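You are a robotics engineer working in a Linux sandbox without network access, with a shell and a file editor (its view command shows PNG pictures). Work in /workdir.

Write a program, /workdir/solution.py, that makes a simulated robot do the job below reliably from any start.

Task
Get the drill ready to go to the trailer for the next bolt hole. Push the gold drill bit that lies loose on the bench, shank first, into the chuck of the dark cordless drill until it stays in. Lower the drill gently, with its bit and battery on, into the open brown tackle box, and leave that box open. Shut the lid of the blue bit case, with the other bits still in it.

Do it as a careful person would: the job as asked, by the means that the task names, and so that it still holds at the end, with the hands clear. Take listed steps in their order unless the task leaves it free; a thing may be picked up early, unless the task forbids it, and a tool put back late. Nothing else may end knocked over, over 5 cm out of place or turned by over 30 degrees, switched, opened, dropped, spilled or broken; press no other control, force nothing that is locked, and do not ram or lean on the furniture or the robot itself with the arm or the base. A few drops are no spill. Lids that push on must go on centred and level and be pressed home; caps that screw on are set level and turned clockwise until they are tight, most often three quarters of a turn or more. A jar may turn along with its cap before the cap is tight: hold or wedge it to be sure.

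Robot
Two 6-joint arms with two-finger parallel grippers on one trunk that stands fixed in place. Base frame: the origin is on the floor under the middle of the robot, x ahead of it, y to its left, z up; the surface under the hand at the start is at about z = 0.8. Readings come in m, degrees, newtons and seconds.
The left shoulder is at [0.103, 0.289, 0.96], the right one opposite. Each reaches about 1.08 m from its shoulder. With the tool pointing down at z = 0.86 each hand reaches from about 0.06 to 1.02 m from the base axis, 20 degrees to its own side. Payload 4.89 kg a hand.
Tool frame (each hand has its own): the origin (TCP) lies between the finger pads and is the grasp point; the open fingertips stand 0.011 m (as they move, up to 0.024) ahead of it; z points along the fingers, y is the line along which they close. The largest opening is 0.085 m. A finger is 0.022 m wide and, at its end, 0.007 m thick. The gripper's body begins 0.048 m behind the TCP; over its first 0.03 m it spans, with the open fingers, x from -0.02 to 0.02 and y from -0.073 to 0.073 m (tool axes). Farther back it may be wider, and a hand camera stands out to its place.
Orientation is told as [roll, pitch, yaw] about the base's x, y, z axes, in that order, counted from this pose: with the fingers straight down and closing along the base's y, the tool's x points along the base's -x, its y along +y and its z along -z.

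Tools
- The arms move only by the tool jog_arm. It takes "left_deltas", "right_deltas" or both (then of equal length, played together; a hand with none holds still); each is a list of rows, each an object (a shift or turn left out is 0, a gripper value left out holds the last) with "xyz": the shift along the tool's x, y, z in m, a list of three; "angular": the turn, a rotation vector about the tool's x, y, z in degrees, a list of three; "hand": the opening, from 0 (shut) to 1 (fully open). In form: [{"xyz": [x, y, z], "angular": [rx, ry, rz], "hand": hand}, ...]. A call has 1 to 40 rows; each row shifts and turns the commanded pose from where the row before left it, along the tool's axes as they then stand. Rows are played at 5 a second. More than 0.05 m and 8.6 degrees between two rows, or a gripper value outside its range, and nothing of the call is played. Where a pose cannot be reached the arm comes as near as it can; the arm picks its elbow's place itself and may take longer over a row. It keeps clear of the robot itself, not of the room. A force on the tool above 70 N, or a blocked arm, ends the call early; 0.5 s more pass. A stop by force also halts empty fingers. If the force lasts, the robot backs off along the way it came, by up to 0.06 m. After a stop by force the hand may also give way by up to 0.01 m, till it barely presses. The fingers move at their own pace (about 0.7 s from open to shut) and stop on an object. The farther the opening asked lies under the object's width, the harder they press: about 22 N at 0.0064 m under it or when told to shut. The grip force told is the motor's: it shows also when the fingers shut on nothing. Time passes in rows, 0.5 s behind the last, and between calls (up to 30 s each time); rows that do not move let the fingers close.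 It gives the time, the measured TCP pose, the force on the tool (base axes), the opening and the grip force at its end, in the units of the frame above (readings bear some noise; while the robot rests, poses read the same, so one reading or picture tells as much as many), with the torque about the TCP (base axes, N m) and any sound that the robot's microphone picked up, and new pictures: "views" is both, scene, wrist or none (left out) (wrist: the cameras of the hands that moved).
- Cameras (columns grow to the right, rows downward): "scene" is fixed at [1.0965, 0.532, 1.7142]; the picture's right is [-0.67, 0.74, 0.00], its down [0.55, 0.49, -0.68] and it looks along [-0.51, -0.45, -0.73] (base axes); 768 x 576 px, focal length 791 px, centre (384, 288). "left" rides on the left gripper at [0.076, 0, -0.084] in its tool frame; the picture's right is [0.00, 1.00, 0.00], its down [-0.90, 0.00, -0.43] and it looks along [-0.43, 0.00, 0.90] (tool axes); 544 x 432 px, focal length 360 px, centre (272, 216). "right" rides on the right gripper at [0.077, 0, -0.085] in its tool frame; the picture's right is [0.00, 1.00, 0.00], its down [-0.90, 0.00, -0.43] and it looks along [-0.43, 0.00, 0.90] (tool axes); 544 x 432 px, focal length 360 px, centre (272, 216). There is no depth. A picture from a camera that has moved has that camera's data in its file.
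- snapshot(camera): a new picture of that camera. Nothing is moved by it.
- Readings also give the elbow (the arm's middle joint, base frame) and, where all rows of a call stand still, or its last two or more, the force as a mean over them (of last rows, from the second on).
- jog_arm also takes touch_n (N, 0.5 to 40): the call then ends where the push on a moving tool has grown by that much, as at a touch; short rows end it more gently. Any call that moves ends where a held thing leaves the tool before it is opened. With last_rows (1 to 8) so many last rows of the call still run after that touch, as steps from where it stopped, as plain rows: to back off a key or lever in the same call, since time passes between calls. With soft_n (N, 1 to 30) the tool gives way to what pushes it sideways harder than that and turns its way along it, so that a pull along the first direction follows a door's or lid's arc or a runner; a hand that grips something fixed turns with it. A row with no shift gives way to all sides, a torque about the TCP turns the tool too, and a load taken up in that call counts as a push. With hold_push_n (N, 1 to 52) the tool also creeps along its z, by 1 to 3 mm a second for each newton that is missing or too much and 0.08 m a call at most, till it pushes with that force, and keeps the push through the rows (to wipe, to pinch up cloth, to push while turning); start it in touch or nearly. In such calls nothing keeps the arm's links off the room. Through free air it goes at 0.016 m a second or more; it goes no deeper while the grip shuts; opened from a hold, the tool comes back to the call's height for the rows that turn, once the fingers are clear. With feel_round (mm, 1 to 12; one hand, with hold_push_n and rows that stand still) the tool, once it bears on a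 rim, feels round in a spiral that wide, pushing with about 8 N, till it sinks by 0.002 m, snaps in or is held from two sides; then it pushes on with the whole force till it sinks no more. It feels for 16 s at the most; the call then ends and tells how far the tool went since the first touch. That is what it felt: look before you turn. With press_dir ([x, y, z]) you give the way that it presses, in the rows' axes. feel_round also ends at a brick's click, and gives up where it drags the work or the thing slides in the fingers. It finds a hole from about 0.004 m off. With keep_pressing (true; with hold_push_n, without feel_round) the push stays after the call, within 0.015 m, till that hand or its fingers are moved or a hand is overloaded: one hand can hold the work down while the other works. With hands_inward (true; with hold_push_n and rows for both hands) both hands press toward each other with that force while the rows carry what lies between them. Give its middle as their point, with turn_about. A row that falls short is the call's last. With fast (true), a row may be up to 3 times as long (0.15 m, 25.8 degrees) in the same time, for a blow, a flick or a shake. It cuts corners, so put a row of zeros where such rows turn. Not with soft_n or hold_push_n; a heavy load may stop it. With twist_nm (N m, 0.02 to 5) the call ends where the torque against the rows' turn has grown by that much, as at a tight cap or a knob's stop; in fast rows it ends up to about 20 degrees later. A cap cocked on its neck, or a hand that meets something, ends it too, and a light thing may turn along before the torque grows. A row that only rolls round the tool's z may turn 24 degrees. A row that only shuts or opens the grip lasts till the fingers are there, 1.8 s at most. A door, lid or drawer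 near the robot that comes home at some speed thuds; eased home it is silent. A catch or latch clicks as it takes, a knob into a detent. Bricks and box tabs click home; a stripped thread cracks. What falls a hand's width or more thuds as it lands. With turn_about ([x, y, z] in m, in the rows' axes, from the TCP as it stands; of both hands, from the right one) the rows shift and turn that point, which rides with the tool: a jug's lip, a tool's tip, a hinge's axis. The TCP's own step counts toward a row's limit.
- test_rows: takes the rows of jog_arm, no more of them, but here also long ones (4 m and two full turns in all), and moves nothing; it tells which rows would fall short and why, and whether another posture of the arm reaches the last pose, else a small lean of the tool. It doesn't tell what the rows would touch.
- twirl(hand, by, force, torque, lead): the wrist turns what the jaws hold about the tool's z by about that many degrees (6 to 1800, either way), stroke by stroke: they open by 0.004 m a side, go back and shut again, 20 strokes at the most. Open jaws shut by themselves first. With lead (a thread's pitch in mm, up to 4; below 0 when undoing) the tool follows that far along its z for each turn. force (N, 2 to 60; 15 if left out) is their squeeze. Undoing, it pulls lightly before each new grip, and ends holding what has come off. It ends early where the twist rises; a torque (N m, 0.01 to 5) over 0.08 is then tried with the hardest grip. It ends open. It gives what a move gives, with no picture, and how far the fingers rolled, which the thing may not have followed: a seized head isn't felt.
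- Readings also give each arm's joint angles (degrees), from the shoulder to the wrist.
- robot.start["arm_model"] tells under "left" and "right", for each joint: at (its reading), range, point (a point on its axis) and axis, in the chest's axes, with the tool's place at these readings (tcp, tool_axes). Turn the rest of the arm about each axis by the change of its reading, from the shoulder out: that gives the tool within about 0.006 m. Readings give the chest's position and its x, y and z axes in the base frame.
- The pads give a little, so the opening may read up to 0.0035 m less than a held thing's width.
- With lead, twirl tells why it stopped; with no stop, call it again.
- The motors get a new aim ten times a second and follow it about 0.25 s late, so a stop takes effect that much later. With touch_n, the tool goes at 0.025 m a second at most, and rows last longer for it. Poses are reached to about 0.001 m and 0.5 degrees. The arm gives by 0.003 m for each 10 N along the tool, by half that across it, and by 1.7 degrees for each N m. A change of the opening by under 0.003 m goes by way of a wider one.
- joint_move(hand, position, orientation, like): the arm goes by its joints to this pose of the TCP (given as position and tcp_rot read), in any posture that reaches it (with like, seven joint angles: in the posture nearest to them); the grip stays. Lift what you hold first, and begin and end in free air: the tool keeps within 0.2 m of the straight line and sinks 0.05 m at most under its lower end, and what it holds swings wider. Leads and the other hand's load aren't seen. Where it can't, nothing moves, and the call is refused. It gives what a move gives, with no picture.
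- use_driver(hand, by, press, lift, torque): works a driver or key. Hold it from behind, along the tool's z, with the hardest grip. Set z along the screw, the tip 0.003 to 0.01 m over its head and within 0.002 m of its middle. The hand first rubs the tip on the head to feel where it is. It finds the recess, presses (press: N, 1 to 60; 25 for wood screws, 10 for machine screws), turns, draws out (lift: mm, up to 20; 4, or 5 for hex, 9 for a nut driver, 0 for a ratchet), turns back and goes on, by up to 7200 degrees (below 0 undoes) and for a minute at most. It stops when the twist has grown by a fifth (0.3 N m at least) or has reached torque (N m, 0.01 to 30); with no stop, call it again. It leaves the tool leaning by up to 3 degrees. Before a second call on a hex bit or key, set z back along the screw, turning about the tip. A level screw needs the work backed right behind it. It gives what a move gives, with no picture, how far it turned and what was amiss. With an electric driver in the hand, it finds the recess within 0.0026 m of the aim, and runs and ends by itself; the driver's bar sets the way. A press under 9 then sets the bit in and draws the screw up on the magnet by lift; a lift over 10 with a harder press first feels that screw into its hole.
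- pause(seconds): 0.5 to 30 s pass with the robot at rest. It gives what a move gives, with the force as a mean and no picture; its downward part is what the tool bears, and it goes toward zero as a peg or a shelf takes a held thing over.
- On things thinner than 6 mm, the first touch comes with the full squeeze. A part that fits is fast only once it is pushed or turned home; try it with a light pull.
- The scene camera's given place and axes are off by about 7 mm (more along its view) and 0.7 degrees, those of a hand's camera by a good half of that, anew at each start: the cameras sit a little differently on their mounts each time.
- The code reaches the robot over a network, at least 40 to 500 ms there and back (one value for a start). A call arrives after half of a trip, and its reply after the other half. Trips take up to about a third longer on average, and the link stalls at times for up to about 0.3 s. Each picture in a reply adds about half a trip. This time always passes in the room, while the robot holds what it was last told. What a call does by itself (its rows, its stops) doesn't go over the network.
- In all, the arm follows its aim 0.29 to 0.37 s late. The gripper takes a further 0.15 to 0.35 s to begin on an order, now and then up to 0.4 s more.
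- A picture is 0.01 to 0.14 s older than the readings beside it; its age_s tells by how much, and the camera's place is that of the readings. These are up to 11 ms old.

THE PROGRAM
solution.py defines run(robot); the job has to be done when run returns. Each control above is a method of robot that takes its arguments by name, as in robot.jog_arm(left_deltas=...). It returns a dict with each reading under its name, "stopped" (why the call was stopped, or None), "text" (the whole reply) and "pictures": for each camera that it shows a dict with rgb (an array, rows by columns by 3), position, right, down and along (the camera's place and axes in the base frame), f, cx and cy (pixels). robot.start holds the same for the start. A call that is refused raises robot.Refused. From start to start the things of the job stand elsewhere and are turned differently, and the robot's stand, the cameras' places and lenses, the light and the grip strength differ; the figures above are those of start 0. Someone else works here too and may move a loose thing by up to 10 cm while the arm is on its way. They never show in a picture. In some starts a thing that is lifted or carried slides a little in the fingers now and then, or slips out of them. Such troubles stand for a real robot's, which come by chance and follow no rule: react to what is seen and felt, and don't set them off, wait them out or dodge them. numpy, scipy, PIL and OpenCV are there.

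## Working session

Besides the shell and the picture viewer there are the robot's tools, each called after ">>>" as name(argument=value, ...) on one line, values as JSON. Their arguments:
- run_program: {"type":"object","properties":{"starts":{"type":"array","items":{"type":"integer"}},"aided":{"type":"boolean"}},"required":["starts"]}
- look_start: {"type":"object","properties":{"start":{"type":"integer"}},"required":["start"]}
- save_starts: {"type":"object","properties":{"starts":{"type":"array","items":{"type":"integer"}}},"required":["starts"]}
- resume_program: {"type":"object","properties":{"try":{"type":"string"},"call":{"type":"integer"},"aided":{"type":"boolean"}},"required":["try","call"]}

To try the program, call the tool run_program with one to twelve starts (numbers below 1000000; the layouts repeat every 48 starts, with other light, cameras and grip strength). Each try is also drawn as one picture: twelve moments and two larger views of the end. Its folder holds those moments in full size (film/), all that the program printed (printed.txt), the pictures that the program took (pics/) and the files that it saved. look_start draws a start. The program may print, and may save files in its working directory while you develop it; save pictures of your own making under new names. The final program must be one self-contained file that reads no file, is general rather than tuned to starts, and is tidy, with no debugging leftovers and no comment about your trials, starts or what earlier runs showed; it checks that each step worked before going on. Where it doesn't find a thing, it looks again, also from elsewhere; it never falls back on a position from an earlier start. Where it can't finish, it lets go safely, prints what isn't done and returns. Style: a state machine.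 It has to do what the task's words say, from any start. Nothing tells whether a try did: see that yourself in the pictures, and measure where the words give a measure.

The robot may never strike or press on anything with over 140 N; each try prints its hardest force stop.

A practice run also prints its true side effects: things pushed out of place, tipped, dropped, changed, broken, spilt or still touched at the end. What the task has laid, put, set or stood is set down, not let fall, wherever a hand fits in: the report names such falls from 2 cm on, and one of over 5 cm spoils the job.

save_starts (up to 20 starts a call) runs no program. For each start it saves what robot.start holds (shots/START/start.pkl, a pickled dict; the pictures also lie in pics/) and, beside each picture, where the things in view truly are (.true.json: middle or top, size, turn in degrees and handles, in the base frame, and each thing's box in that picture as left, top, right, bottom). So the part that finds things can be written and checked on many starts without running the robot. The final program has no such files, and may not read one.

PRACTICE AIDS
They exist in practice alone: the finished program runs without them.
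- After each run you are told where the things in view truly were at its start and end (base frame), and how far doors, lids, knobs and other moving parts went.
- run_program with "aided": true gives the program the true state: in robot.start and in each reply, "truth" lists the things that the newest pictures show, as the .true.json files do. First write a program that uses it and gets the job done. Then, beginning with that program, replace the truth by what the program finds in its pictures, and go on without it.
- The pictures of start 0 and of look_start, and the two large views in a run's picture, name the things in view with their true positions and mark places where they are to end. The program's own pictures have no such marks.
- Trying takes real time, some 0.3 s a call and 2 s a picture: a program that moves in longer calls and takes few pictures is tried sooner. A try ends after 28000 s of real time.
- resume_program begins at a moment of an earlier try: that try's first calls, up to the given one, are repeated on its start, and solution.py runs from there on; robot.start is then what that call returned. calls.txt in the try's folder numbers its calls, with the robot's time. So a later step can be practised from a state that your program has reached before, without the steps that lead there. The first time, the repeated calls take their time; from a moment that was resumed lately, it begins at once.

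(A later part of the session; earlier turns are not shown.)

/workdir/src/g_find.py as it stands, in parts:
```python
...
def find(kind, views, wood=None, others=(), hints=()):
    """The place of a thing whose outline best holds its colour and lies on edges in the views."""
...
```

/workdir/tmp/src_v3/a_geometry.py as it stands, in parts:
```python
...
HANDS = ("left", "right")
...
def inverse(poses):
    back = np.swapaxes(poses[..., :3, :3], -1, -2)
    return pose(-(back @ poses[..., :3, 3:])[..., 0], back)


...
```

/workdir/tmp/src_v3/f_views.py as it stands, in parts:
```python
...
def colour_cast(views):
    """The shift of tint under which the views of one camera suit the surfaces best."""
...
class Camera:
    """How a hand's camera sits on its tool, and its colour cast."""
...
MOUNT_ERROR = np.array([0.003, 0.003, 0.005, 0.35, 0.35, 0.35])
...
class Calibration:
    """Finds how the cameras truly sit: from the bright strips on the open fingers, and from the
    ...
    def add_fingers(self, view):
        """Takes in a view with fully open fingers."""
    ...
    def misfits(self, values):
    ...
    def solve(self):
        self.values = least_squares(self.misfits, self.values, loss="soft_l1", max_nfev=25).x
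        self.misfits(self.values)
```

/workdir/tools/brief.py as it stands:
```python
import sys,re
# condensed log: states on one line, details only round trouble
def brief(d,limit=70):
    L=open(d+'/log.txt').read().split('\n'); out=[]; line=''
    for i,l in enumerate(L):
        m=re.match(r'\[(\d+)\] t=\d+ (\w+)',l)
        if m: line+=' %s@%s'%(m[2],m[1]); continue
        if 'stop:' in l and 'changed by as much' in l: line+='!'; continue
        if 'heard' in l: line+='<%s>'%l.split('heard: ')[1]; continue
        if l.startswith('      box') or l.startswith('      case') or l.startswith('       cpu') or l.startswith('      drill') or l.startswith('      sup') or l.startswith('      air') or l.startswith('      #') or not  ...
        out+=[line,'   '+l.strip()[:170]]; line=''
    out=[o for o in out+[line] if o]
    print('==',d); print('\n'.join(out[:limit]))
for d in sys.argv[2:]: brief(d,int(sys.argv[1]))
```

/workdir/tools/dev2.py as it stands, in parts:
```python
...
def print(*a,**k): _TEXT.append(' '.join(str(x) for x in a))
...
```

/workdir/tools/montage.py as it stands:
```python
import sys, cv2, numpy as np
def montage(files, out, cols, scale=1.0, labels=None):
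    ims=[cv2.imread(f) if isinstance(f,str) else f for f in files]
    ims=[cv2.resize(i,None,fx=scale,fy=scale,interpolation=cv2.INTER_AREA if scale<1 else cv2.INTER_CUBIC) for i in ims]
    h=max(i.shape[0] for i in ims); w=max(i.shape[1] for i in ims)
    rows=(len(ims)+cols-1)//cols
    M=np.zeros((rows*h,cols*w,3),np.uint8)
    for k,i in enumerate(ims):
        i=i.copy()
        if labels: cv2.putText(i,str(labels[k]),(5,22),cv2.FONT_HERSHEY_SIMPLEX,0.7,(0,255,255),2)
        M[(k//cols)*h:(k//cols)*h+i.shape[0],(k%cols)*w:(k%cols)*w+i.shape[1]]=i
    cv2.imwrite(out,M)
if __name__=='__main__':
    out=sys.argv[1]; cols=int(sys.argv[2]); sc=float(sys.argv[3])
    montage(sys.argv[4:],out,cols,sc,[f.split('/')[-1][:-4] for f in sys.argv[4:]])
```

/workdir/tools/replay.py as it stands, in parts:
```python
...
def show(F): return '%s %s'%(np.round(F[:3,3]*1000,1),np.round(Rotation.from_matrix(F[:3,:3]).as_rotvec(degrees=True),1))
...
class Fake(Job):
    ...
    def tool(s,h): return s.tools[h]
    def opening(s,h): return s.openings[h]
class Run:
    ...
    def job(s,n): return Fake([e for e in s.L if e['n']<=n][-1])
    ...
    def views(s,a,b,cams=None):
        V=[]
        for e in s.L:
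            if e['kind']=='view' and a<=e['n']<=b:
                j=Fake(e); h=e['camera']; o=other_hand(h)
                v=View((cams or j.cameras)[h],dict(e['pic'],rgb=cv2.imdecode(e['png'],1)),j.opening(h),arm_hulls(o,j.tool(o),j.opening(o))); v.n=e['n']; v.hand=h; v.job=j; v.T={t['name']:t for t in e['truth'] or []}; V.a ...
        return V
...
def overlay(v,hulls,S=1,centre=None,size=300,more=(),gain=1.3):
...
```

>>> run_program(starts=[30,9,10,11,12,13,14,17], aided=true)

```text
start 30: the program ran to its end; ended at 1012 s after 420 calls; force stops 0; side effects: none; picture: runs/030_start30/film.png
truly, at the start (base frame, m): drill chuck middle [0.517, 0.112, 0.828], turned to 1.4 degrees (shut 0.0, open 360.0); black cordless drill middle [0.602, 0.155, 0.832], turned 157.0 degrees; tackle box top [0.952, -0.154, 0.804], turned 25.0 degrees; blue bit case lid middle [0.773, 0.316, 0.888], turned to 112.0 degrees (shut 0.0, open 112.0); drill speed switch middle [0.513, 0.193, 0.826], slid to 0.0 (shut 0.0, open 0.01); drill direction switch middle [0.575, 0.162, 0.835], slid to 0.0049 (shut -0.005, open 0.005); large drill bit middle [0.54, -0.045, 0.805], turned -135.0 degrees; drill clutch ring middle [0.532, 0.146, 0.828], turned to 0.0 degrees (shut 0.0, open 120.0); drill trigger middle [0.584, 0.136, 0.831], slid to -0.0 (shut 0.0, open 0.008); drill battery middle [0.693, 0.067, 0.838], turned 157.0 degrees
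truly, at the end (base frame, m): drill chuck middle [1.019, -0.185, 0.952], turned to -1.4 degrees (shut 0.0, open 360.0); black cordless drill middle [0.989, -0.168, 0.864], turned -119.0 degrees; blue bit case lid middle [0.851, 0.238, 0.826], turned to -0.0 degrees (shut 0.0, open 112.0)
truly, parts that move: drill chuck turns from 0 (shut) to 360 (open) degrees: 1.4 at the start, -1.7 to 1.4 on the way, -1.4 at the end; blue bit case lid turns from 0 (shut) to 112 (open) degrees: 112 at the start, -0 to 112 on the way, -0 at the end; drill speed switch slides from 0 (shut) to 10 (open) mm: 0 at the start, 0 to 0 on the way, 0 at the end; drill direction switch slides from -5 (shut) to 5 (open) mm: 4.9 at the start, 4.9 to 5 on the way, 5 at the end; drill clutch ring turns from 0 (shut) to 120 (open) degrees: 0 at the start, 0 to 0 on the way, 0 at the end; drill trigger slides from 0 (shut) to 8 (open) mm: -0 at the start, -0 to -0 on the way, -0 at the end; blue bit case latch slides from 0 (shut) to 22 (open) mm: 0 at the start, 0 to 0 on the way, 0 at the end; tackle box lid turns from 0 (shut) to 98 (open) degrees: 98 at the start, 98 to 98 on the way, 98 at the end
The job is done. / calls 420 setbacks 0 t 1012

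start 9: the program ran to its end; ended at 1071 s after 489 calls; force stops 0; side effects: none; picture: runs/030_start9/film.png
truly, at the start (base frame, m): drill chuck middle [0.484, 0.163, 0.948], turned to -0.0 degrees (shut 0.0, open 360.0); black cordless drill middle [0.483, 0.129, 0.86], turned -1.0 degrees; tackle box top [0.796, -0.158, 0.804], turned 158.0 degrees; blue bit case lid middle [0.667, 0.352, 0.888], turned to 112.0 degrees (shut 0.0, open 112.0); tackle box lid middle [0.665, -0.105, 1.136], turned to 98.0 degrees (shut 0.0, open 98.0); drill speed switch middle [0.485, 0.22, 0.891], slid to 0.0 (shut 0.0, open 0.01); drill battery middle [0.482, 0.002, 0.864], turned -1.0 degrees; drill clutch ring middle [0.484, 0.175, 0.913], turned to 0.0 degrees (shut 0.0, open 120.0); brown tackle box middle [0.793, -0.157, 0.895], turned 158.0 degrees; blue bit case middle [0.74, 0.278, 0.811], turned -135.0 degrees; thick drill bit middle [0.724, 0.255, 0.808], turned -135.0 degrees; thin drill bit middle [0.772, 0.286, 0.806], turned -135.0 degrees; medium drill bit middle [0.75, 0.269, 0.807], turned -135.0 degrees; thickest drill bit middle [0.701, 0.238, 0.809], turned -135.0 degrees; thinnest drill bit middle [0.795, 0.302, 0.806], turned -135.0 degrees
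truly, at the end (base frame, m): drill chuck middle [0.77, -0.086, 0.952], turned to 0.0 degrees (shut 0.0, open 360.0); black cordless drill middle [0.779, -0.119, 0.864], turned 14.0 degrees; tackle box top [0.796, -0.158, 0.804], turned 158.0 degrees; blue bit case lid middle [0.745, 0.274, 0.826], turned to -0.0 degrees (shut 0.0, open 112.0)
truly, parts that move: drill chuck turns from 0 (shut) to 360 (open) degrees: -0 at the start, -0.2 to 0.4 on the way, 0 at the end; blue bit case lid turns from 0 (shut) to 112 (open) degrees: 112 at the start, -0 to 112 on the way, -0 at the end; tackle box lid turns from 0 (shut) to 98 (open) degrees: 98 at the start, 98 to 98 on the way, 98 at the end; drill speed switch slides from 0 (shut) to 10 (open) mm: 0 at the start, 0 to 0 on the way, 0 at the end; drill clutch ring turns from 0 (shut) to 120 (open) degrees: 0 at the start, 0 to 0 on the way, 0 at the end; drill trigger slides from 0 (shut) to 8 (open) mm: -0 at the start, -0 to -0 on the way, -0 at the end; drill direction switch slides from -5 (shut) to 5 (open) mm: 5 at the start, 5 to 5 on the way, 5 at the end; blue bit case latch slides from 0 (shut) to 22 (open) mm: 0 at the start, 0 to 0 on the way, -0 at the end
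Setback: the bit does not stay in the chuck / The job is done. / calls 489 setbacks 1 t 1071

start 10: the program ran to its end; ended at 636 s after 292 calls; force stops 0; side effects: none; picture: runs/030_start10/film.png
truly, at the start (base frame, m): drill chuck middle [0.524, 0.097, 0.948], turned to -0.0 degrees (shut 0.0, open 360.0); black cordless drill middle [0.55, 0.075, 0.86], turned 48.0 degrees; blue bit case lid middle [0.702, 0.316, 0.888], turned to 112.0 degrees (shut 0.0, open 112.0); drill speed switch middle [0.482, 0.135, 0.891], slid to 0.0 (shut 0.0, open 0.01); drill clutch ring middle [0.515, 0.105, 0.913], turned to 0.0 degrees (shut 0.0, open 120.0); drill direction switch middle [0.535, 0.095, 0.873], slid to 0.005 (shut -0.005, open 0.005); drill trigger middle [0.549, 0.075, 0.886], slid to -0.0 (shut 0.0, open 0.008); large drill bit middle [0.47, -0.045, 0.805], turned -135.0 degrees; thickest drill bit middle [0.736, 0.203, 0.809], turned -135.0 degrees; thick drill bit middle [0.759, 0.219, 0.808], turned -135.0 degrees; drill battery middle [0.645, -0.009, 0.864], turned 48.0 degrees; blue bit case middle [0.776, 0.243, 0.811], turned -135.0 degrees; medium drill bit middle [0.785, 0.233, 0.807], turned -135.0 degrees
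truly, at the end (base frame, m): drill chuck middle [0.894, -0.267, 0.952], turned to -0.1 degrees (shut 0.0, open 360.0); black cordless drill middle [0.877, -0.237, 0.864], turned -149.0 degrees; blue bit case lid middle [0.78, 0.238, 0.826], turned to -0.0 degrees (shut 0.0, open 112.0)
truly, parts that move: drill chuck turns from 0 (shut) to 360 (open) degrees: -0 at the start, -0.1 to 0.1 on the way, -0.1 at the end; blue bit case lid turns from 0 (shut) to 112 (open) degrees: 112 at the start, -0 to 112 on the way, -0 at the end; drill speed switch slides from 0 (shut) to 10 (open) mm: 0 at the start, 0 to 0 on the way, 0 at the end; drill clutch ring turns from 0 (shut) to 120 (open) degrees: 0 at the start, 0 to 0 on the way, 0 at the end; drill direction switch slides from -5 (shut) to 5 (open) mm: 5 at the start, 5 to 5 on the way, 5 at the end; drill trigger slides from 0 (shut) to 8 (open) mm: -0 at the start, -0 to -0 on the way, -0 at the end; blue bit case latch slides from 0 (shut) to 22 (open) mm: 0 at the start, 0 to 0 on the way, 0 at the end; tackle box lid turns from 0 (shut) to 98 (open) degrees: 98 at the start, 98 to 98 on the way, 98 at the end
The job is done. / calls 292 setbacks 0 t 636

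start 11: the program ran to its end; ended at 813 s after 345 calls; force stops 0; side effects: none; picture: runs/030_start11/film.png
truly, at the start (base frame, m): drill chuck middle [0.928, 0.081, 0.948], turned to -0.0 degrees (shut 0.0, open 360.0); black cordless drill middle [0.9, 0.102, 0.86], turned -127.0 degrees; tackle box top [0.731, -0.205, 0.804], turned 105.0 degrees; blue bit case lid middle [0.667, 0.352, 0.888], turned to 112.0 degrees (shut 0.0, open 112.0); tackle box lid middle [0.695, -0.068, 1.136], turned to 98.0 degrees (shut 0.0, open 98.0); thickest drill bit middle [0.701, 0.238, 0.809], turned -135.0 degrees; brown tackle box middle [0.73, -0.201, 0.895], turned 105.0 degrees; thick drill bit middle [0.724, 0.255, 0.808], turned -135.0 degrees; blue bit case middle [0.74, 0.278, 0.811], turned -135.0 degrees; drill battery middle [0.799, 0.178, 0.864], turned -127.0 degrees; medium drill bit middle [0.75, 0.269, 0.807], turned -135.0 degrees; thin drill bit middle [0.772, 0.286, 0.806], turned -135.0 degrees; blue bit case latch middle [0.774, 0.191, 0.818], slid to 0.0 (shut 0.0, open 0.022); thinnest drill bit middle [0.795, 0.302, 0.806], turned -135.0 degrees; large drill bit middle [0.434, -0.01, 0.805], turned -135.0 degrees; drill trigger middle [0.901, 0.101, 0.886], slid to -0.0 (shut 0.0, open 0.008)
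truly, at the end (base frame, m): drill chuck middle [0.798, -0.23, 0.952], turned to -0.5 degrees (shut 0.0, open 360.0); black cordless drill middle [0.766, -0.218, 0.864], turned -110.0 degrees; blue bit case lid middle [0.745, 0.274, 0.826], turned to -0.0 degrees (shut 0.0, open 112.0)
truly, parts that move: drill chuck turns from 0 (shut) to 360 (open) degrees: -0 at the start, -0.5 to 0.5 on the way, -0.5 at the end; blue bit case lid turns from 0 (shut) to 112 (open) degrees: 112 at the start, -0 to 112 on the way, -0 at the end; tackle box lid turns from 0 (shut) to 98 (open) degrees: 98 at the start, 98 to 98 on the way, 98 at the end; blue bit case latch slides from 0 (shut) to 22 (open) mm: 0 at the start, 0 to 0 on the way, 0 at the end; drill trigger slides from 0 (shut) to 8 (open) mm: -0 at the start, -0 to -0 on the way, -0 at the end; drill clutch ring turns from 0 (shut) to 120 (open) degrees: 0 at the start, 0 to 0 on the way, 0 at the end; drill direction switch slides from -5 (shut) to 5 (open) mm: 5 at the start, 5 to 5 on the way, 5 at the end; drill speed switch slides from 0 (shut) to 10 (open) mm: 0 at the start, 0 to 0 on the way, 0 at the end
The job is done. / calls 345 setbacks 0 t 813

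start 12: the program ran to its end; ended at 869 s after 407 calls; force stops 0; side effects: none; picture: runs/030_start12/film.png
truly, at the start (base frame, m): drill chuck middle [0.679, -0.028, 0.948], turned to -0.0 degrees (shut 0.0, open 360.0); black cordless drill middle [0.65, -0.011, 0.86], turned -119.0 degrees; blue bit case lid middle [0.737, 0.352, 0.888], turned to 112.0 degrees (shut 0.0, open 112.0); tackle box lid middle [0.818, -0.1, 1.136], turned to 98.0 degrees (shut 0.0, open 98.0); drill clutch ring middle [0.69, -0.033, 0.913], turned to 0.0 degrees (shut 0.0, open 120.0); drill trigger middle [0.65, -0.011, 0.886], slid to -0.0 (shut 0.0, open 0.008); drill direction switch middle [0.668, -0.027, 0.873], slid to 0.005 (shut -0.005, open 0.005); drill speed switch middle [0.729, -0.055, 0.891], slid to 0.0 (shut 0.0, open 0.01); drill battery middle [0.539, 0.051, 0.864], turned -119.0 degrees; large drill bit middle [0.505, -0.01, 0.805], turned -135.0 degrees
truly, at the end (base frame, m): drill chuck middle [0.92, -0.145, 0.952], turned to 0.4 degrees (shut 0.0, open 360.0); black cordless drill middle [0.909, -0.178, 0.864], turned -18.0 degrees; blue bit case lid middle [0.815, 0.274, 0.826], turned to -0.0 degrees (shut 0.0, open 112.0)
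truly, parts that move: drill chuck turns from 0 (shut) to 360 (open) degrees: -0 at the start, -2.3 to 0.4 on the way, 0.4 at the end; blue bit case lid turns from 0 (shut) to 112 (open) degrees: 112 at the start, -0 to 112 on the way, -0 at the end; tackle box lid turns from 0 (shut) to 98 (open) degrees: 98 at the start, 98 to 98 on the way, 98 at the end; drill clutch ring turns from 0 (shut) to 120 (open) degrees: 0 at the start, 0 to 0 on the way, 0 at the end; drill trigger slides from 0 (shut) to 8 (open) mm: -0 at the start, -0 to -0 on the way, -0 at the end; drill direction switch slides from -5 (shut) to 5 (open) mm: 5 at the start, 5 to 5 on the way, 5 at the end; drill speed switch slides from 0 (shut) to 10 (open) mm: 0 at the start, 0 to 0 on the way, 0 at the end; blue bit case latch slides from 0 (shut) to 22 (open) mm: 0 at the start, 0 to 0 on the way, 0 at the end
Setback: stopped in row 9 (right hand): the held thing left the tool; the commanded pose i / The job is done. / calls 407 setbacks 1 t 869

start 13: the program ran to its end; ended at 772 s after 354 calls; force stops 0; side effects: none; picture: runs/030_start13/film.png
truly, at the start (base frame, m): drill chuck middle [0.805, 0.1, 0.948], turned to -0.0 degrees (shut 0.0, open 360.0); black cordless drill middle [0.781, 0.076, 0.86], turned -46.0 degrees; tackle box top [0.878, -0.175, 0.804], turned 152.0 degrees; blue bit case lid middle [0.7, 0.321, 0.888], turned to 111.9 degrees (shut 0.0, open 112.0); tackle box lid middle [0.752, -0.109, 1.136], turned to 98.0 degrees (shut 0.0, open 98.0); drill battery middle [0.689, -0.011, 0.864], turned -46.0 degrees; large drill bit middle [0.47, -0.045, 0.805], turned -135.0 degrees; drill clutch ring middle [0.814, 0.108, 0.913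], turned to 0.0 degrees (shut 0.0, open 120.0); thickest drill bit middle [0.734, 0.205, 0.809], turned -136.0 degrees; thick drill bit middle [0.757, 0.221, 0.808], turned -136.0 degrees; blue bit case middle [0.772, 0.246, 0.811], turned -136.0 degrees; medium drill bit middle [0.783, 0.235, 0.807], turned -136.0 degrees; drill speed switch middle [0.847, 0.139, 0.891], slid to 0.0 (shut 0.0, open 0.01); drill trigger middle [0.781, 0.077, 0.886], slid to -0.0 (shut 0.0, open 0.008); thin drill bit middle [0.805, 0.252, 0.806], turned -136.0 degrees; drill direction switch middle [0.802, 0.09, 0.873], slid to 0.005 (shut -0.005, open 0.005)
truly, at the end (base frame, m): drill chuck middle [0.907, -0.118, 0.952], turned to 0.1 degrees (shut 0.0, open 360.0); black cordless drill middle [0.903, -0.152, 0.864], turned -8.0 degrees; blue bit case lid middle [0.776, 0.241, 0.826], turned to -0.0 degrees (shut 0.0, open 112.0)
truly, parts that move: drill chuck turns from 0 (shut) to 360 (open) degrees: -0 at the start, -0.5 to 0.1 on the way, 0.1 at the end; blue bit case lid turns from 0 (shut) to 112 (open) degrees: 111.9 at the start, -0 to 111.9 on the way, -0 at the end; tackle box lid turns from 0 (shut) to 98 (open) degrees: 98 at the start, 98 to 98 on the way, 98 at the end; drill clutch ring turns from 0 (shut) to 120 (open) degrees: 0 at the start, 0 to 0 on the way, 0 at the end; drill speed switch slides from 0 (shut) to 10 (open) mm: 0 at the start, 0 to 0 on the way, 0 at the end; drill trigger slides from 0 (shut) to 8 (open) mm: -0 at the start, -0 to -0 on the way, -0 at the end; drill direction switch slides from -5 (shut) to 5 (open) mm: 5 at the start, 5 to 5 on the way, 5 at the end; blue bit case latch slides from 0 (shut) to 22 (open) mm: 0 at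 the start, 0 to 0 on the way, -0 at the end
The job is done. / calls 354 setbacks 0 t 772

start 14: the program ran to its end; ended at 808 s after 329 calls; force stops 0; side effects: none; picture: runs/030_start14/film.png
truly, at the start (base frame, m): drill chuck middle [0.597, -0.045, 0.948], turned to -0.0 degrees (shut 0.0, open 360.0); black cordless drill middle [0.629, -0.058, 0.86], turned 67.0 degrees; blue bit case lid middle [0.737, 0.281, 0.888], turned to 112.0 degrees (shut 0.0, open 112.0); drill clutch ring middle [0.586, -0.04, 0.913], turned to 0.0 degrees (shut 0.0, open 120.0); drill speed switch middle [0.544, -0.022, 0.891], slid to 0.0 (shut 0.0, open 0.01); drill trigger middle [0.628, -0.058, 0.886], slid to -0.0 (shut 0.0, open 0.008); drill direction switch middle [0.608, -0.044, 0.873], slid to 0.005 (shut -0.005, open 0.005); thickest drill bit middle [0.771, 0.168, 0.809], turned -135.0 degrees; thick drill bit middle [0.795, 0.184, 0.808], turned -135.0 degrees; large drill bit middle [0.505, -0.081, 0.805], turned -135.0 degrees; blue bit case middle [0.811, 0.207, 0.811], turned -135.0 degrees; medium drill bit middle [0.82, 0.198, 0.807], turned -135.0 degrees; thin drill bit middle [0.843, 0.215, 0.806], turned -135.0 degrees; blue bit case latch middle [0.845, 0.12, 0.818], slid to 0.0 (shut 0.0, open 0.022); thinnest drill bit middle [0.866, 0.232, 0.806], turned -135.0 degrees; drill battery middle [0.745, -0.108, 0.864], turned 67.0 degrees
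truly, at the end (base frame, m): drill chuck middle [0.992, -0.206, 0.952], turned to 2.8 degrees (shut 0.0, open 360.0); black cordless drill middle [0.959, -0.212, 0.864], turned -80.0 degrees; blue bit case lid middle [0.815, 0.203, 0.826], turned to -0.0 degrees (shut 0.0, open 112.0)
truly, parts that move: drill chuck turns from 0 (shut) to 360 (open) degrees: -0 at the start, -0 to 2.8 on the way, 2.8 at the end; blue bit case lid turns from 0 (shut) to 112 (open) degrees: 112 at the start, -0 to 112 on the way, -0 at the end; drill clutch ring turns from 0 (shut) to 120 (open) degrees: 0 at the start, 0 to 0 on the way, 0 at the end; drill speed switch slides from 0 (shut) to 10 (open) mm: 0 at the start, 0 to 0 on the way, 0 at the end; drill trigger slides from 0 (shut) to 8 (open) mm: -0 at the start, -0 to -0 on the way, -0 at the end; drill direction switch slides from -5 (shut) to 5 (open) mm: 5 at the start, 5 to 5 on the way, 5 at the end; blue bit case latch slides from 0 (shut) to 22 (open) mm: 0 at the start, 0 to 0 on the way, 0 at the end; tackle box lid turns from 0 (shut) to 98 (open) degrees: 95.4 at the start, 95.4 to 95.5 on the way, 95.5 at the end
The job is done. / calls 329 setbacks 0 t 807

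start 17: the program ran to its end; ended at 3335 s after 1381 calls; force stops 0; side effects: none; picture: runs/030_start17/film.png
truly, at the start (base frame, m): drill chuck middle [0.778, -0.022, 0.948], turned to -0.0 degrees (shut 0.0, open 360.0); black cordless drill middle [0.802, 0.003, 0.86], turned 135.0 degrees; blue bit case lid middle [0.737, 0.281, 0.888], turned to 112.0 degrees (shut 0.0, open 112.0); drill clutch ring middle [0.77, -0.03, 0.913], turned to 0.0 degrees (shut 0.0, open 120.0); thickest drill bit middle [0.771, 0.168, 0.809], turned -135.0 degrees; drill speed switch middle [0.738, -0.063, 0.891], slid to 0.0 (shut 0.0, open 0.01); drill trigger middle [0.801, 0.002, 0.886], slid to -0.0 (shut 0.0, open 0.008); drill direction switch middle [0.781, -0.011, 0.873], slid to 0.005 (shut -0.005, open 0.005); thick drill bit middle [0.795, 0.184, 0.808], turned -135.0 degrees; large drill bit middle [0.505, -0.081, 0.805], turned -135.0 degrees; blue bit case middle [0.811, 0.207, 0.811], turned -135.0 degrees; medium drill bit middle [0.82, 0.198, 0.807], turned -135.0 degrees
truly, at the end (base frame, m): drill chuck middle [0.778, -0.022, 0.948], turned to -0.0 degrees (shut 0.0, open 360.0); black cordless drill middle [0.802, 0.003, 0.86], turned 135.0 degrees; blue bit case lid middle [0.737, 0.281, 0.888], turned to 112.0 degrees (shut 0.0, open 112.0)
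truly, parts that move: drill chuck turns from 0 (shut) to 360 (open) degrees: -0 at the start, -0 to -0 on the way, -0 at the end; blue bit case lid turns from 0 (shut) to 112 (open) degrees: 112 at the start, 112 to 112 on the way, 112 at the end; drill clutch ring turns from 0 (shut) to 120 (open) degrees: 0 at the start, 0 to 0 on the way, 0 at the end; drill speed switch slides from 0 (shut) to 10 (open) mm: 0 at the start, 0 to 0 on the way, 0 at the end; drill trigger slides from 0 (shut) to 8 (open) mm: -0 at the start, -0 to -0 on the way, -0 at the end; drill direction switch slides from -5 (shut) to 5 (open) mm: 5 at the start, 5 to 5 on the way, 5 at the end; tackle box lid turns from 0 (shut) to 98 (open) degrees: 98 at the start, 98 to 98 on the way, 98 at the end
 case / Setback: not found: case / Setback: not found: case / Setback: not found: case / Setback: not found: case / Setback: not found: case / Setback: not found: case / Setback: not found: case / Setback: not found: case / Setback: not found: case / Setback: not found: case / Setback: not found: case / Setback: not found: case / Not done: put the bit into the chuck; lower the drill into the box; shut the bit case. / calls 1381 setbacks 19 t 3335
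```

```bash
cd /workdir && python tools/brief.py 8 runs/030_start{30,9,10,11,12,13,14,17}; grep -h "# sign" runs/030_start*/log.txt | cut -c9-110; cat > tmp/q5.py <<'E'
exec(open('/workdir/tools/replay.py').read())
R=Run('030_start17'); st=[e for e in R.L if e['kind']=='state']; j=Fake(st[2]); print(st[2]['name'],st[2]['n']); S=j.scene
for t in (S.wood,S.box,S.case,S.drill,S.bit): print(t)
print({h:c.cast for h,c in j.cameras.items()})
V=R.views(0,33,j.cameras)
ims=[overlay(v,S.wood.hulls+S.box.hulls+S.drill.hulls,more=S.case.hulls,gain=1.0) for v in V[:6]]
cv2.imwrite('tmp/a.png',np.vstack([np.hstack(ims[:3]),np.hstack(ims[3:6])]))
E
python tmp/q5.py
```

```text
== runs/030_start30
 get_ready@0 survey@4 decide@33 take_drill@34 carry_drill@50 set_drill_down@55! survey@66 decide@95 take_drill@96 carry_drill@115 set_drill_down@122! survey@136 decide@165 pick_bit@166 present_bit@187 insert_bit@194!
   FEEL None
 press_bit@212<snap> survey@227 decide@258 take_drill@260 carry_drill@281 set_drill_down@287! survey@301 decide@350 shut_case@352<thud>! survey@371 decide@419
   The job is done.
   calls 420 setbacks 0 t 1012
== runs/030_start9
 get_ready@0 survey@4 decide@32 take_drill@32 carry_drill@51 set_drill_down@58! survey@69 decide@97 pick_bit@99 present_bit@123 insert_bit@130!
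   FEEL None
 press_bit@143
   Setback: the bit does not stay in the chuck
 recover@182 survey@186 decide@199 lay_bit_down@200! survey@211 decide@239 pick_bit@239 present_bit@262 insert_bit@273! press_bit@292<snap> survey@308 decide@337 take_drill@337 carry_drill@355 set_drill_down@366! survey@380 decide@424 shut_case@424<thud>! survey@443 decide@487
   The job is done.
   calls 489 setbacks 1 t 1071
== runs/030_start10
 get_ready@0 survey@4 decide@32 pick_bit@33 present_bit@57 insert_bit@65! press_bit@82<snap> survey@97 decide@127 take_drill@128 carry_drill@149! set_drill_down@158!! survey@174 decide@222 shut_case@223<thud>! survey@242 decide@291
   The job is done.
   calls 292 setbacks 0 t 636
== runs/030_start11
 get_ready@0 survey@4 decide@32 take_drill@32 carry_drill@49 set_drill_down@54! survey@63 decide@90 pick_bit@92 present_bit@114 insert_bit@121! press_bit@133<snap> survey@151 decide@180 take_drill@181 carry_drill@202 set_drill_down@211!! survey@226 decide@280 shut_case@280<thud>! survey@299 decide@344
   The job is done.
   calls 345 setbacks 0 t 813
== runs/030_start12
 get_ready@0 survey@4 decide@32 take_drill@34 carry_drill@53 set_drill_down@57!! survey@68 decide@96 pick_bit@98
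   [117] stop: stopped in row 9 (right hand): the held thing left the tool; the commanded pose is now the measured one
   Setback: stopped in row 9 (right hand): the held thing left the tool; the commanded pose is now the measured one
 recover@117 survey@119 decide@148 pick_bit@150 present_bit@172 insert_bit@180!
   FEEL None
 press_bit@197<snap> survey@212 decide@241 take_drill@242 carry_drill@263 set_drill_down@274! survey@288 decide@337 shut_case@338<thud>! survey@357 decide@405
   The job is done.
   calls 407 setbacks 1 t 869
== runs/030_start13
 get_ready@0 survey@4 decide@32 take_drill@34 carry_drill@53 set_drill_down@58! survey@68 decide@95 pick_bit@97 present_bit@119 insert_bit@127! press_bit@143<snap> survey@159 decide@189 take_drill@190 carry_drill@209 set_drill_down@221! survey@235 decide@284 shut_case@286<thud>! survey@305 decide@353
   The job is done.
   calls 354 setbacks 0 t 772
== runs/030_start14
 get_ready@0 survey@4 decide@32 take_drill@32 carry_drill@48 set_drill_down@55! survey@65 decide@93 pick_bit@93 present_bit@111 insert_bit@119!
   FEEL None
 press_bit@135<snap> survey@147 decide@175 take_drill@175 carry_drill@193 set_drill_down@200! survey@214 decide@262 shut_case@262<thud>! survey@281 decide@329
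   The job is done.
   calls 329 setbacks 0 t 807
== runs/030_start17
 get_ready@0 survey@4
   Setback: not found: case, drill
 recover@80 survey@80
   Setback: not found: case
 recover@152 survey@152
   Setback: not found: case
 recover@224 survey@224
   Setback: not found: case
sign True 0 [0.63 0.69 0.56 0.   0.   0.59]
sign True 0 [0.26 0.   0.   0.   0.69 0.26 0.28 0.  ]
sign True 0 [0.26 0.   0.   0.   0.65 0.41 0.26 0.  ]
sign True 0 [0.49 0.43 0.25 0.   0.   0.19]
sign True 10 [0.   0.   0.   0.   0.   0.05 0.18 0.  ]
sign True 0 [0.   0.   0.   0.   0.   0.05 0.18 0.  ]
sign True 0 [0.69 0.38 0.31 0.   0.79 0.39]
sign True 0 [0.   0.   0.   0.   0.27 0.   0.   0.  ]
sign True 0 [0.   0.   0.   0.   0.37 0.   0.   0.  ]
sign True 0 [0.65 0.37 0.49 0.   0.84 0.47]
sign True 0 [0.   0.   0.   0.37 0.   0.   0.   0.  ]
sign True 0 [0.   0.   0.   0.41 0.   0.   0.   0.  ]
sign True 0 [0.62 0.55 0.39 0.   0.79 0.  ]
sign True 0 [0.34 0.   0.   0.   0.22 0.35 0.48 0.  ]
sign True 0 [0.4  0.   0.   0.   0.15 0.43 0.43 0.  ]
sign True 0 [0.66 0.44 0.18 0.   0.77 0.54]
sign True 0 [0.15 0.   0.   0.   0.52 0.34 0.43 0.61]
sign True 0 [0.06 0.   0.   0.   0.54 0.35 0.51 0.68]
sign True 0 [0.   0.   0.   0.   0.   0.43]
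sign True 0 [0.   0.   0.   0.   0.   0.   0.72 0.  ]
sign True 0 [0.  0.  0.  0.  0.  0.  0.7 0. ]
recover 80
Thing(kind='wood', place=(np.float64(0.27671604370813646), np.float64(0.1265995678417741), np.float64(48.29407583178911)), rest=0, support=0.2919416789043714)
Thing(kind='box', place=(np.float64(0.9118230870041336), np.float64(-0.259418781825273), np.float64(13.097827967159358)), rest=0, support=0.6520029685310612)
Thing(kind='case', place=(np.float64(0.6984276306894072), np.float64(0.30209180621827), np.float64(14.836029681080097), np.float64(-3.7382545899682174)), rest=0, support=0.24781566171321323)
Thing(kind='drill', place=(np.float64(0.7747907586147212), np.float64(0.012148731860318868), np.float64(-54.52281578941069)), rest=3, support=0.17356295173285002)
Thing(kind='bit', place=(np.float64(0.5051120051368463), np.float64(-0.08044069134414344), np.float64(135.26484428963923)), rest=0, support=0.5546815414757256)
{'left': array([ 0.  , -0.  ,  0.03], dtype=float32), 'right': array([ 0., -0.,  0.], dtype=float32)}
```

View /workdir/tmp/a.png

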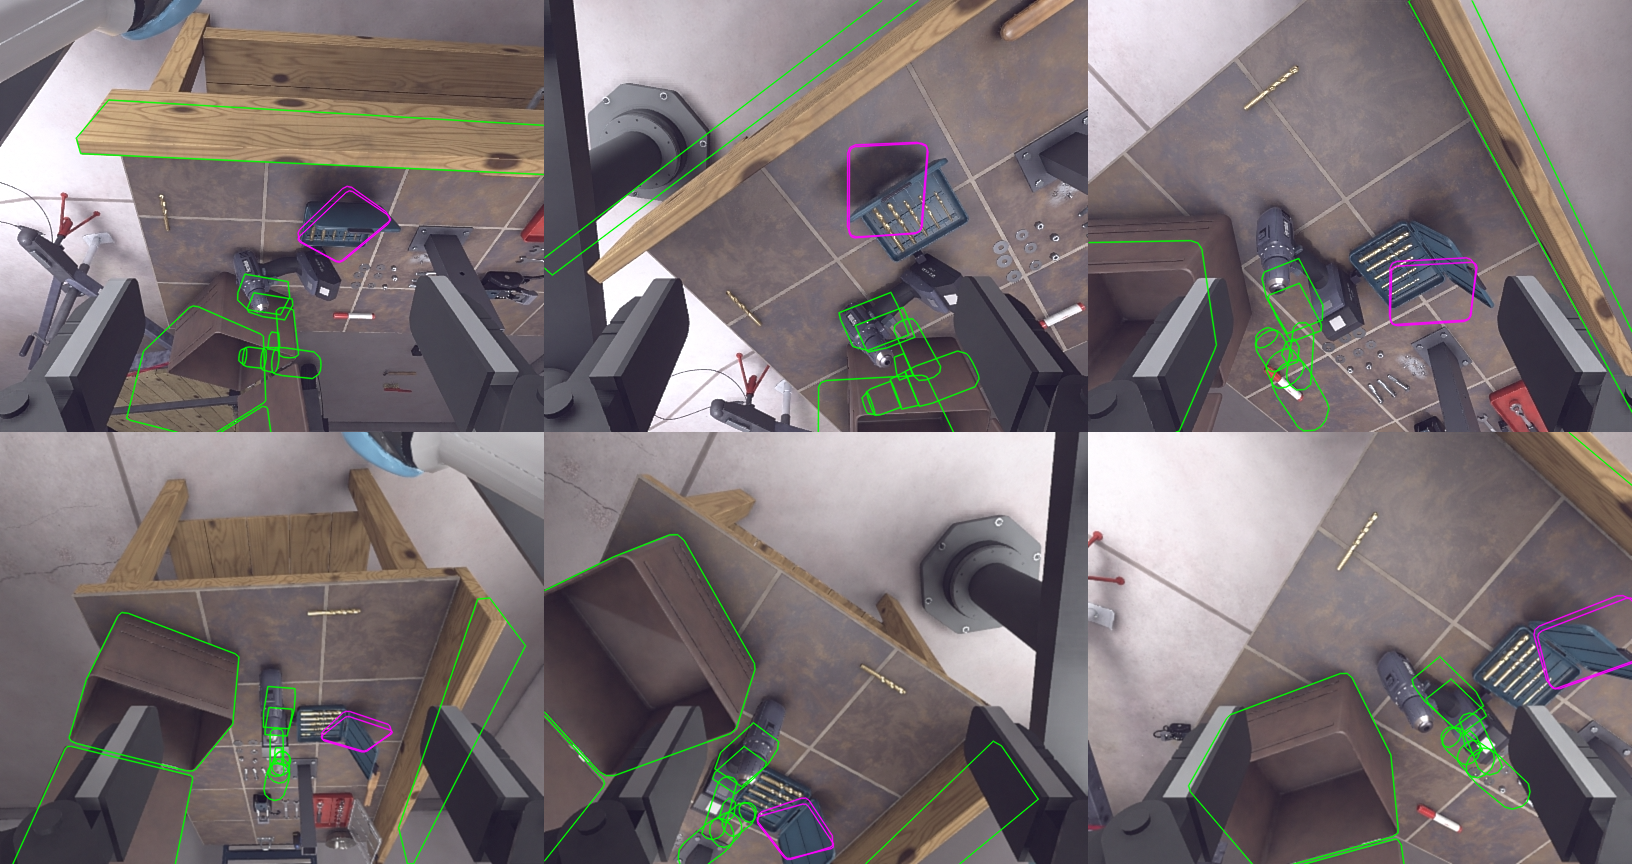

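```bash
cd /workdir && cat > tmp/q6.py <<'E'
exec(open('/workdir/tools/replay.py').read())
R=Run(sys.argv[1]); cams={h:Camera() for h in HANDS}
V=R.views(0,34,cams)[:6]; C=Calibration(cams.values())
for h in HANDS:
    own=[v for v in V if v.hand==h]; cams[h].cast=colour_cast(own)
    for v in own[:2]: C.add_fingers(v)
print(len(C.strips)); C.solve(); print((C.values.reshape(2,6)*MOUNT_ERROR)*[1000,1000,1000,1,1,1], np.abs(C.misfits(C.values)[12:]).reshape(len(C.strips),-1).mean(1))
ims=[]
for v,p,a,px in C.strips:
    im=cv2.resize(v.rgb[250:,:,::-1],None,fx=1.5,fy=1.5)
    for u in px: cv2.circle(im,tuple(np.round((u-[0,250]+0.5)*1.5).astype(int).tolist()),1,(0,255,0),-1)
    ims.append(im)
cv2.imwrite('tmp/a.png',np.vstack([np.hstack(ims[:2]),np.hstack(ims[2:4])]))
w=find('wood',V); print(w)
for v in V: print(v.hand,v.n,show(v.tool),show(inverse(v.tool)@v.job.tool(v.hand)), v.job.opening(v.hand))
E
python tmp/q6.py 030_start17
```

```text
4
[[-17.47  11.56  13.03   5.29   5.89  -1.85]
 [ -6.58   2.17   4.48  -0.25  -0.22   0.1 ]] [18.22 11.92  0.14  0.24]
Thing(kind='wood', place=(np.float64(0.28039306322337476), np.float64(0.12427316250335681), np.float64(48.63463469689488)), rest=0, support=0.20099854681461668)
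left 10 [ 301.4  440.8 1380.2] [ 58.2 152.3  -9.3] [-0.  0.  0.] [ 0.  0. -0.] 0.0852
left 14 [ 580.6  399.6 1361. ] [-115.9 -137.5   -0.3] [0. 0. 0.] [ 0. -0. -0.] 0.0852
left 18 [ 481.5   59.8 1360.5] [-16.2 179.2   0.2] [ 0. -0.  0.] [ 0. -0.  0.] 0.0852
right 22 [ 299.8 -441.3 1379.4] [-58.8 152.2   9.5] [-0.  0. -0.] [-0. -0. -0.] 0.0854
right 26 [ 579.4 -400.4 1359.8] [ 115.5 -137.7    0.1] [ 0. -0.  0.] [-0. -0.  0.] 0.0854
right 30 [ 480.6  -59.6 1358.6] [ -15.4 -179.     0.4] [ 0. -0.  0.] [-0.  0. -0.] 0.0854
```

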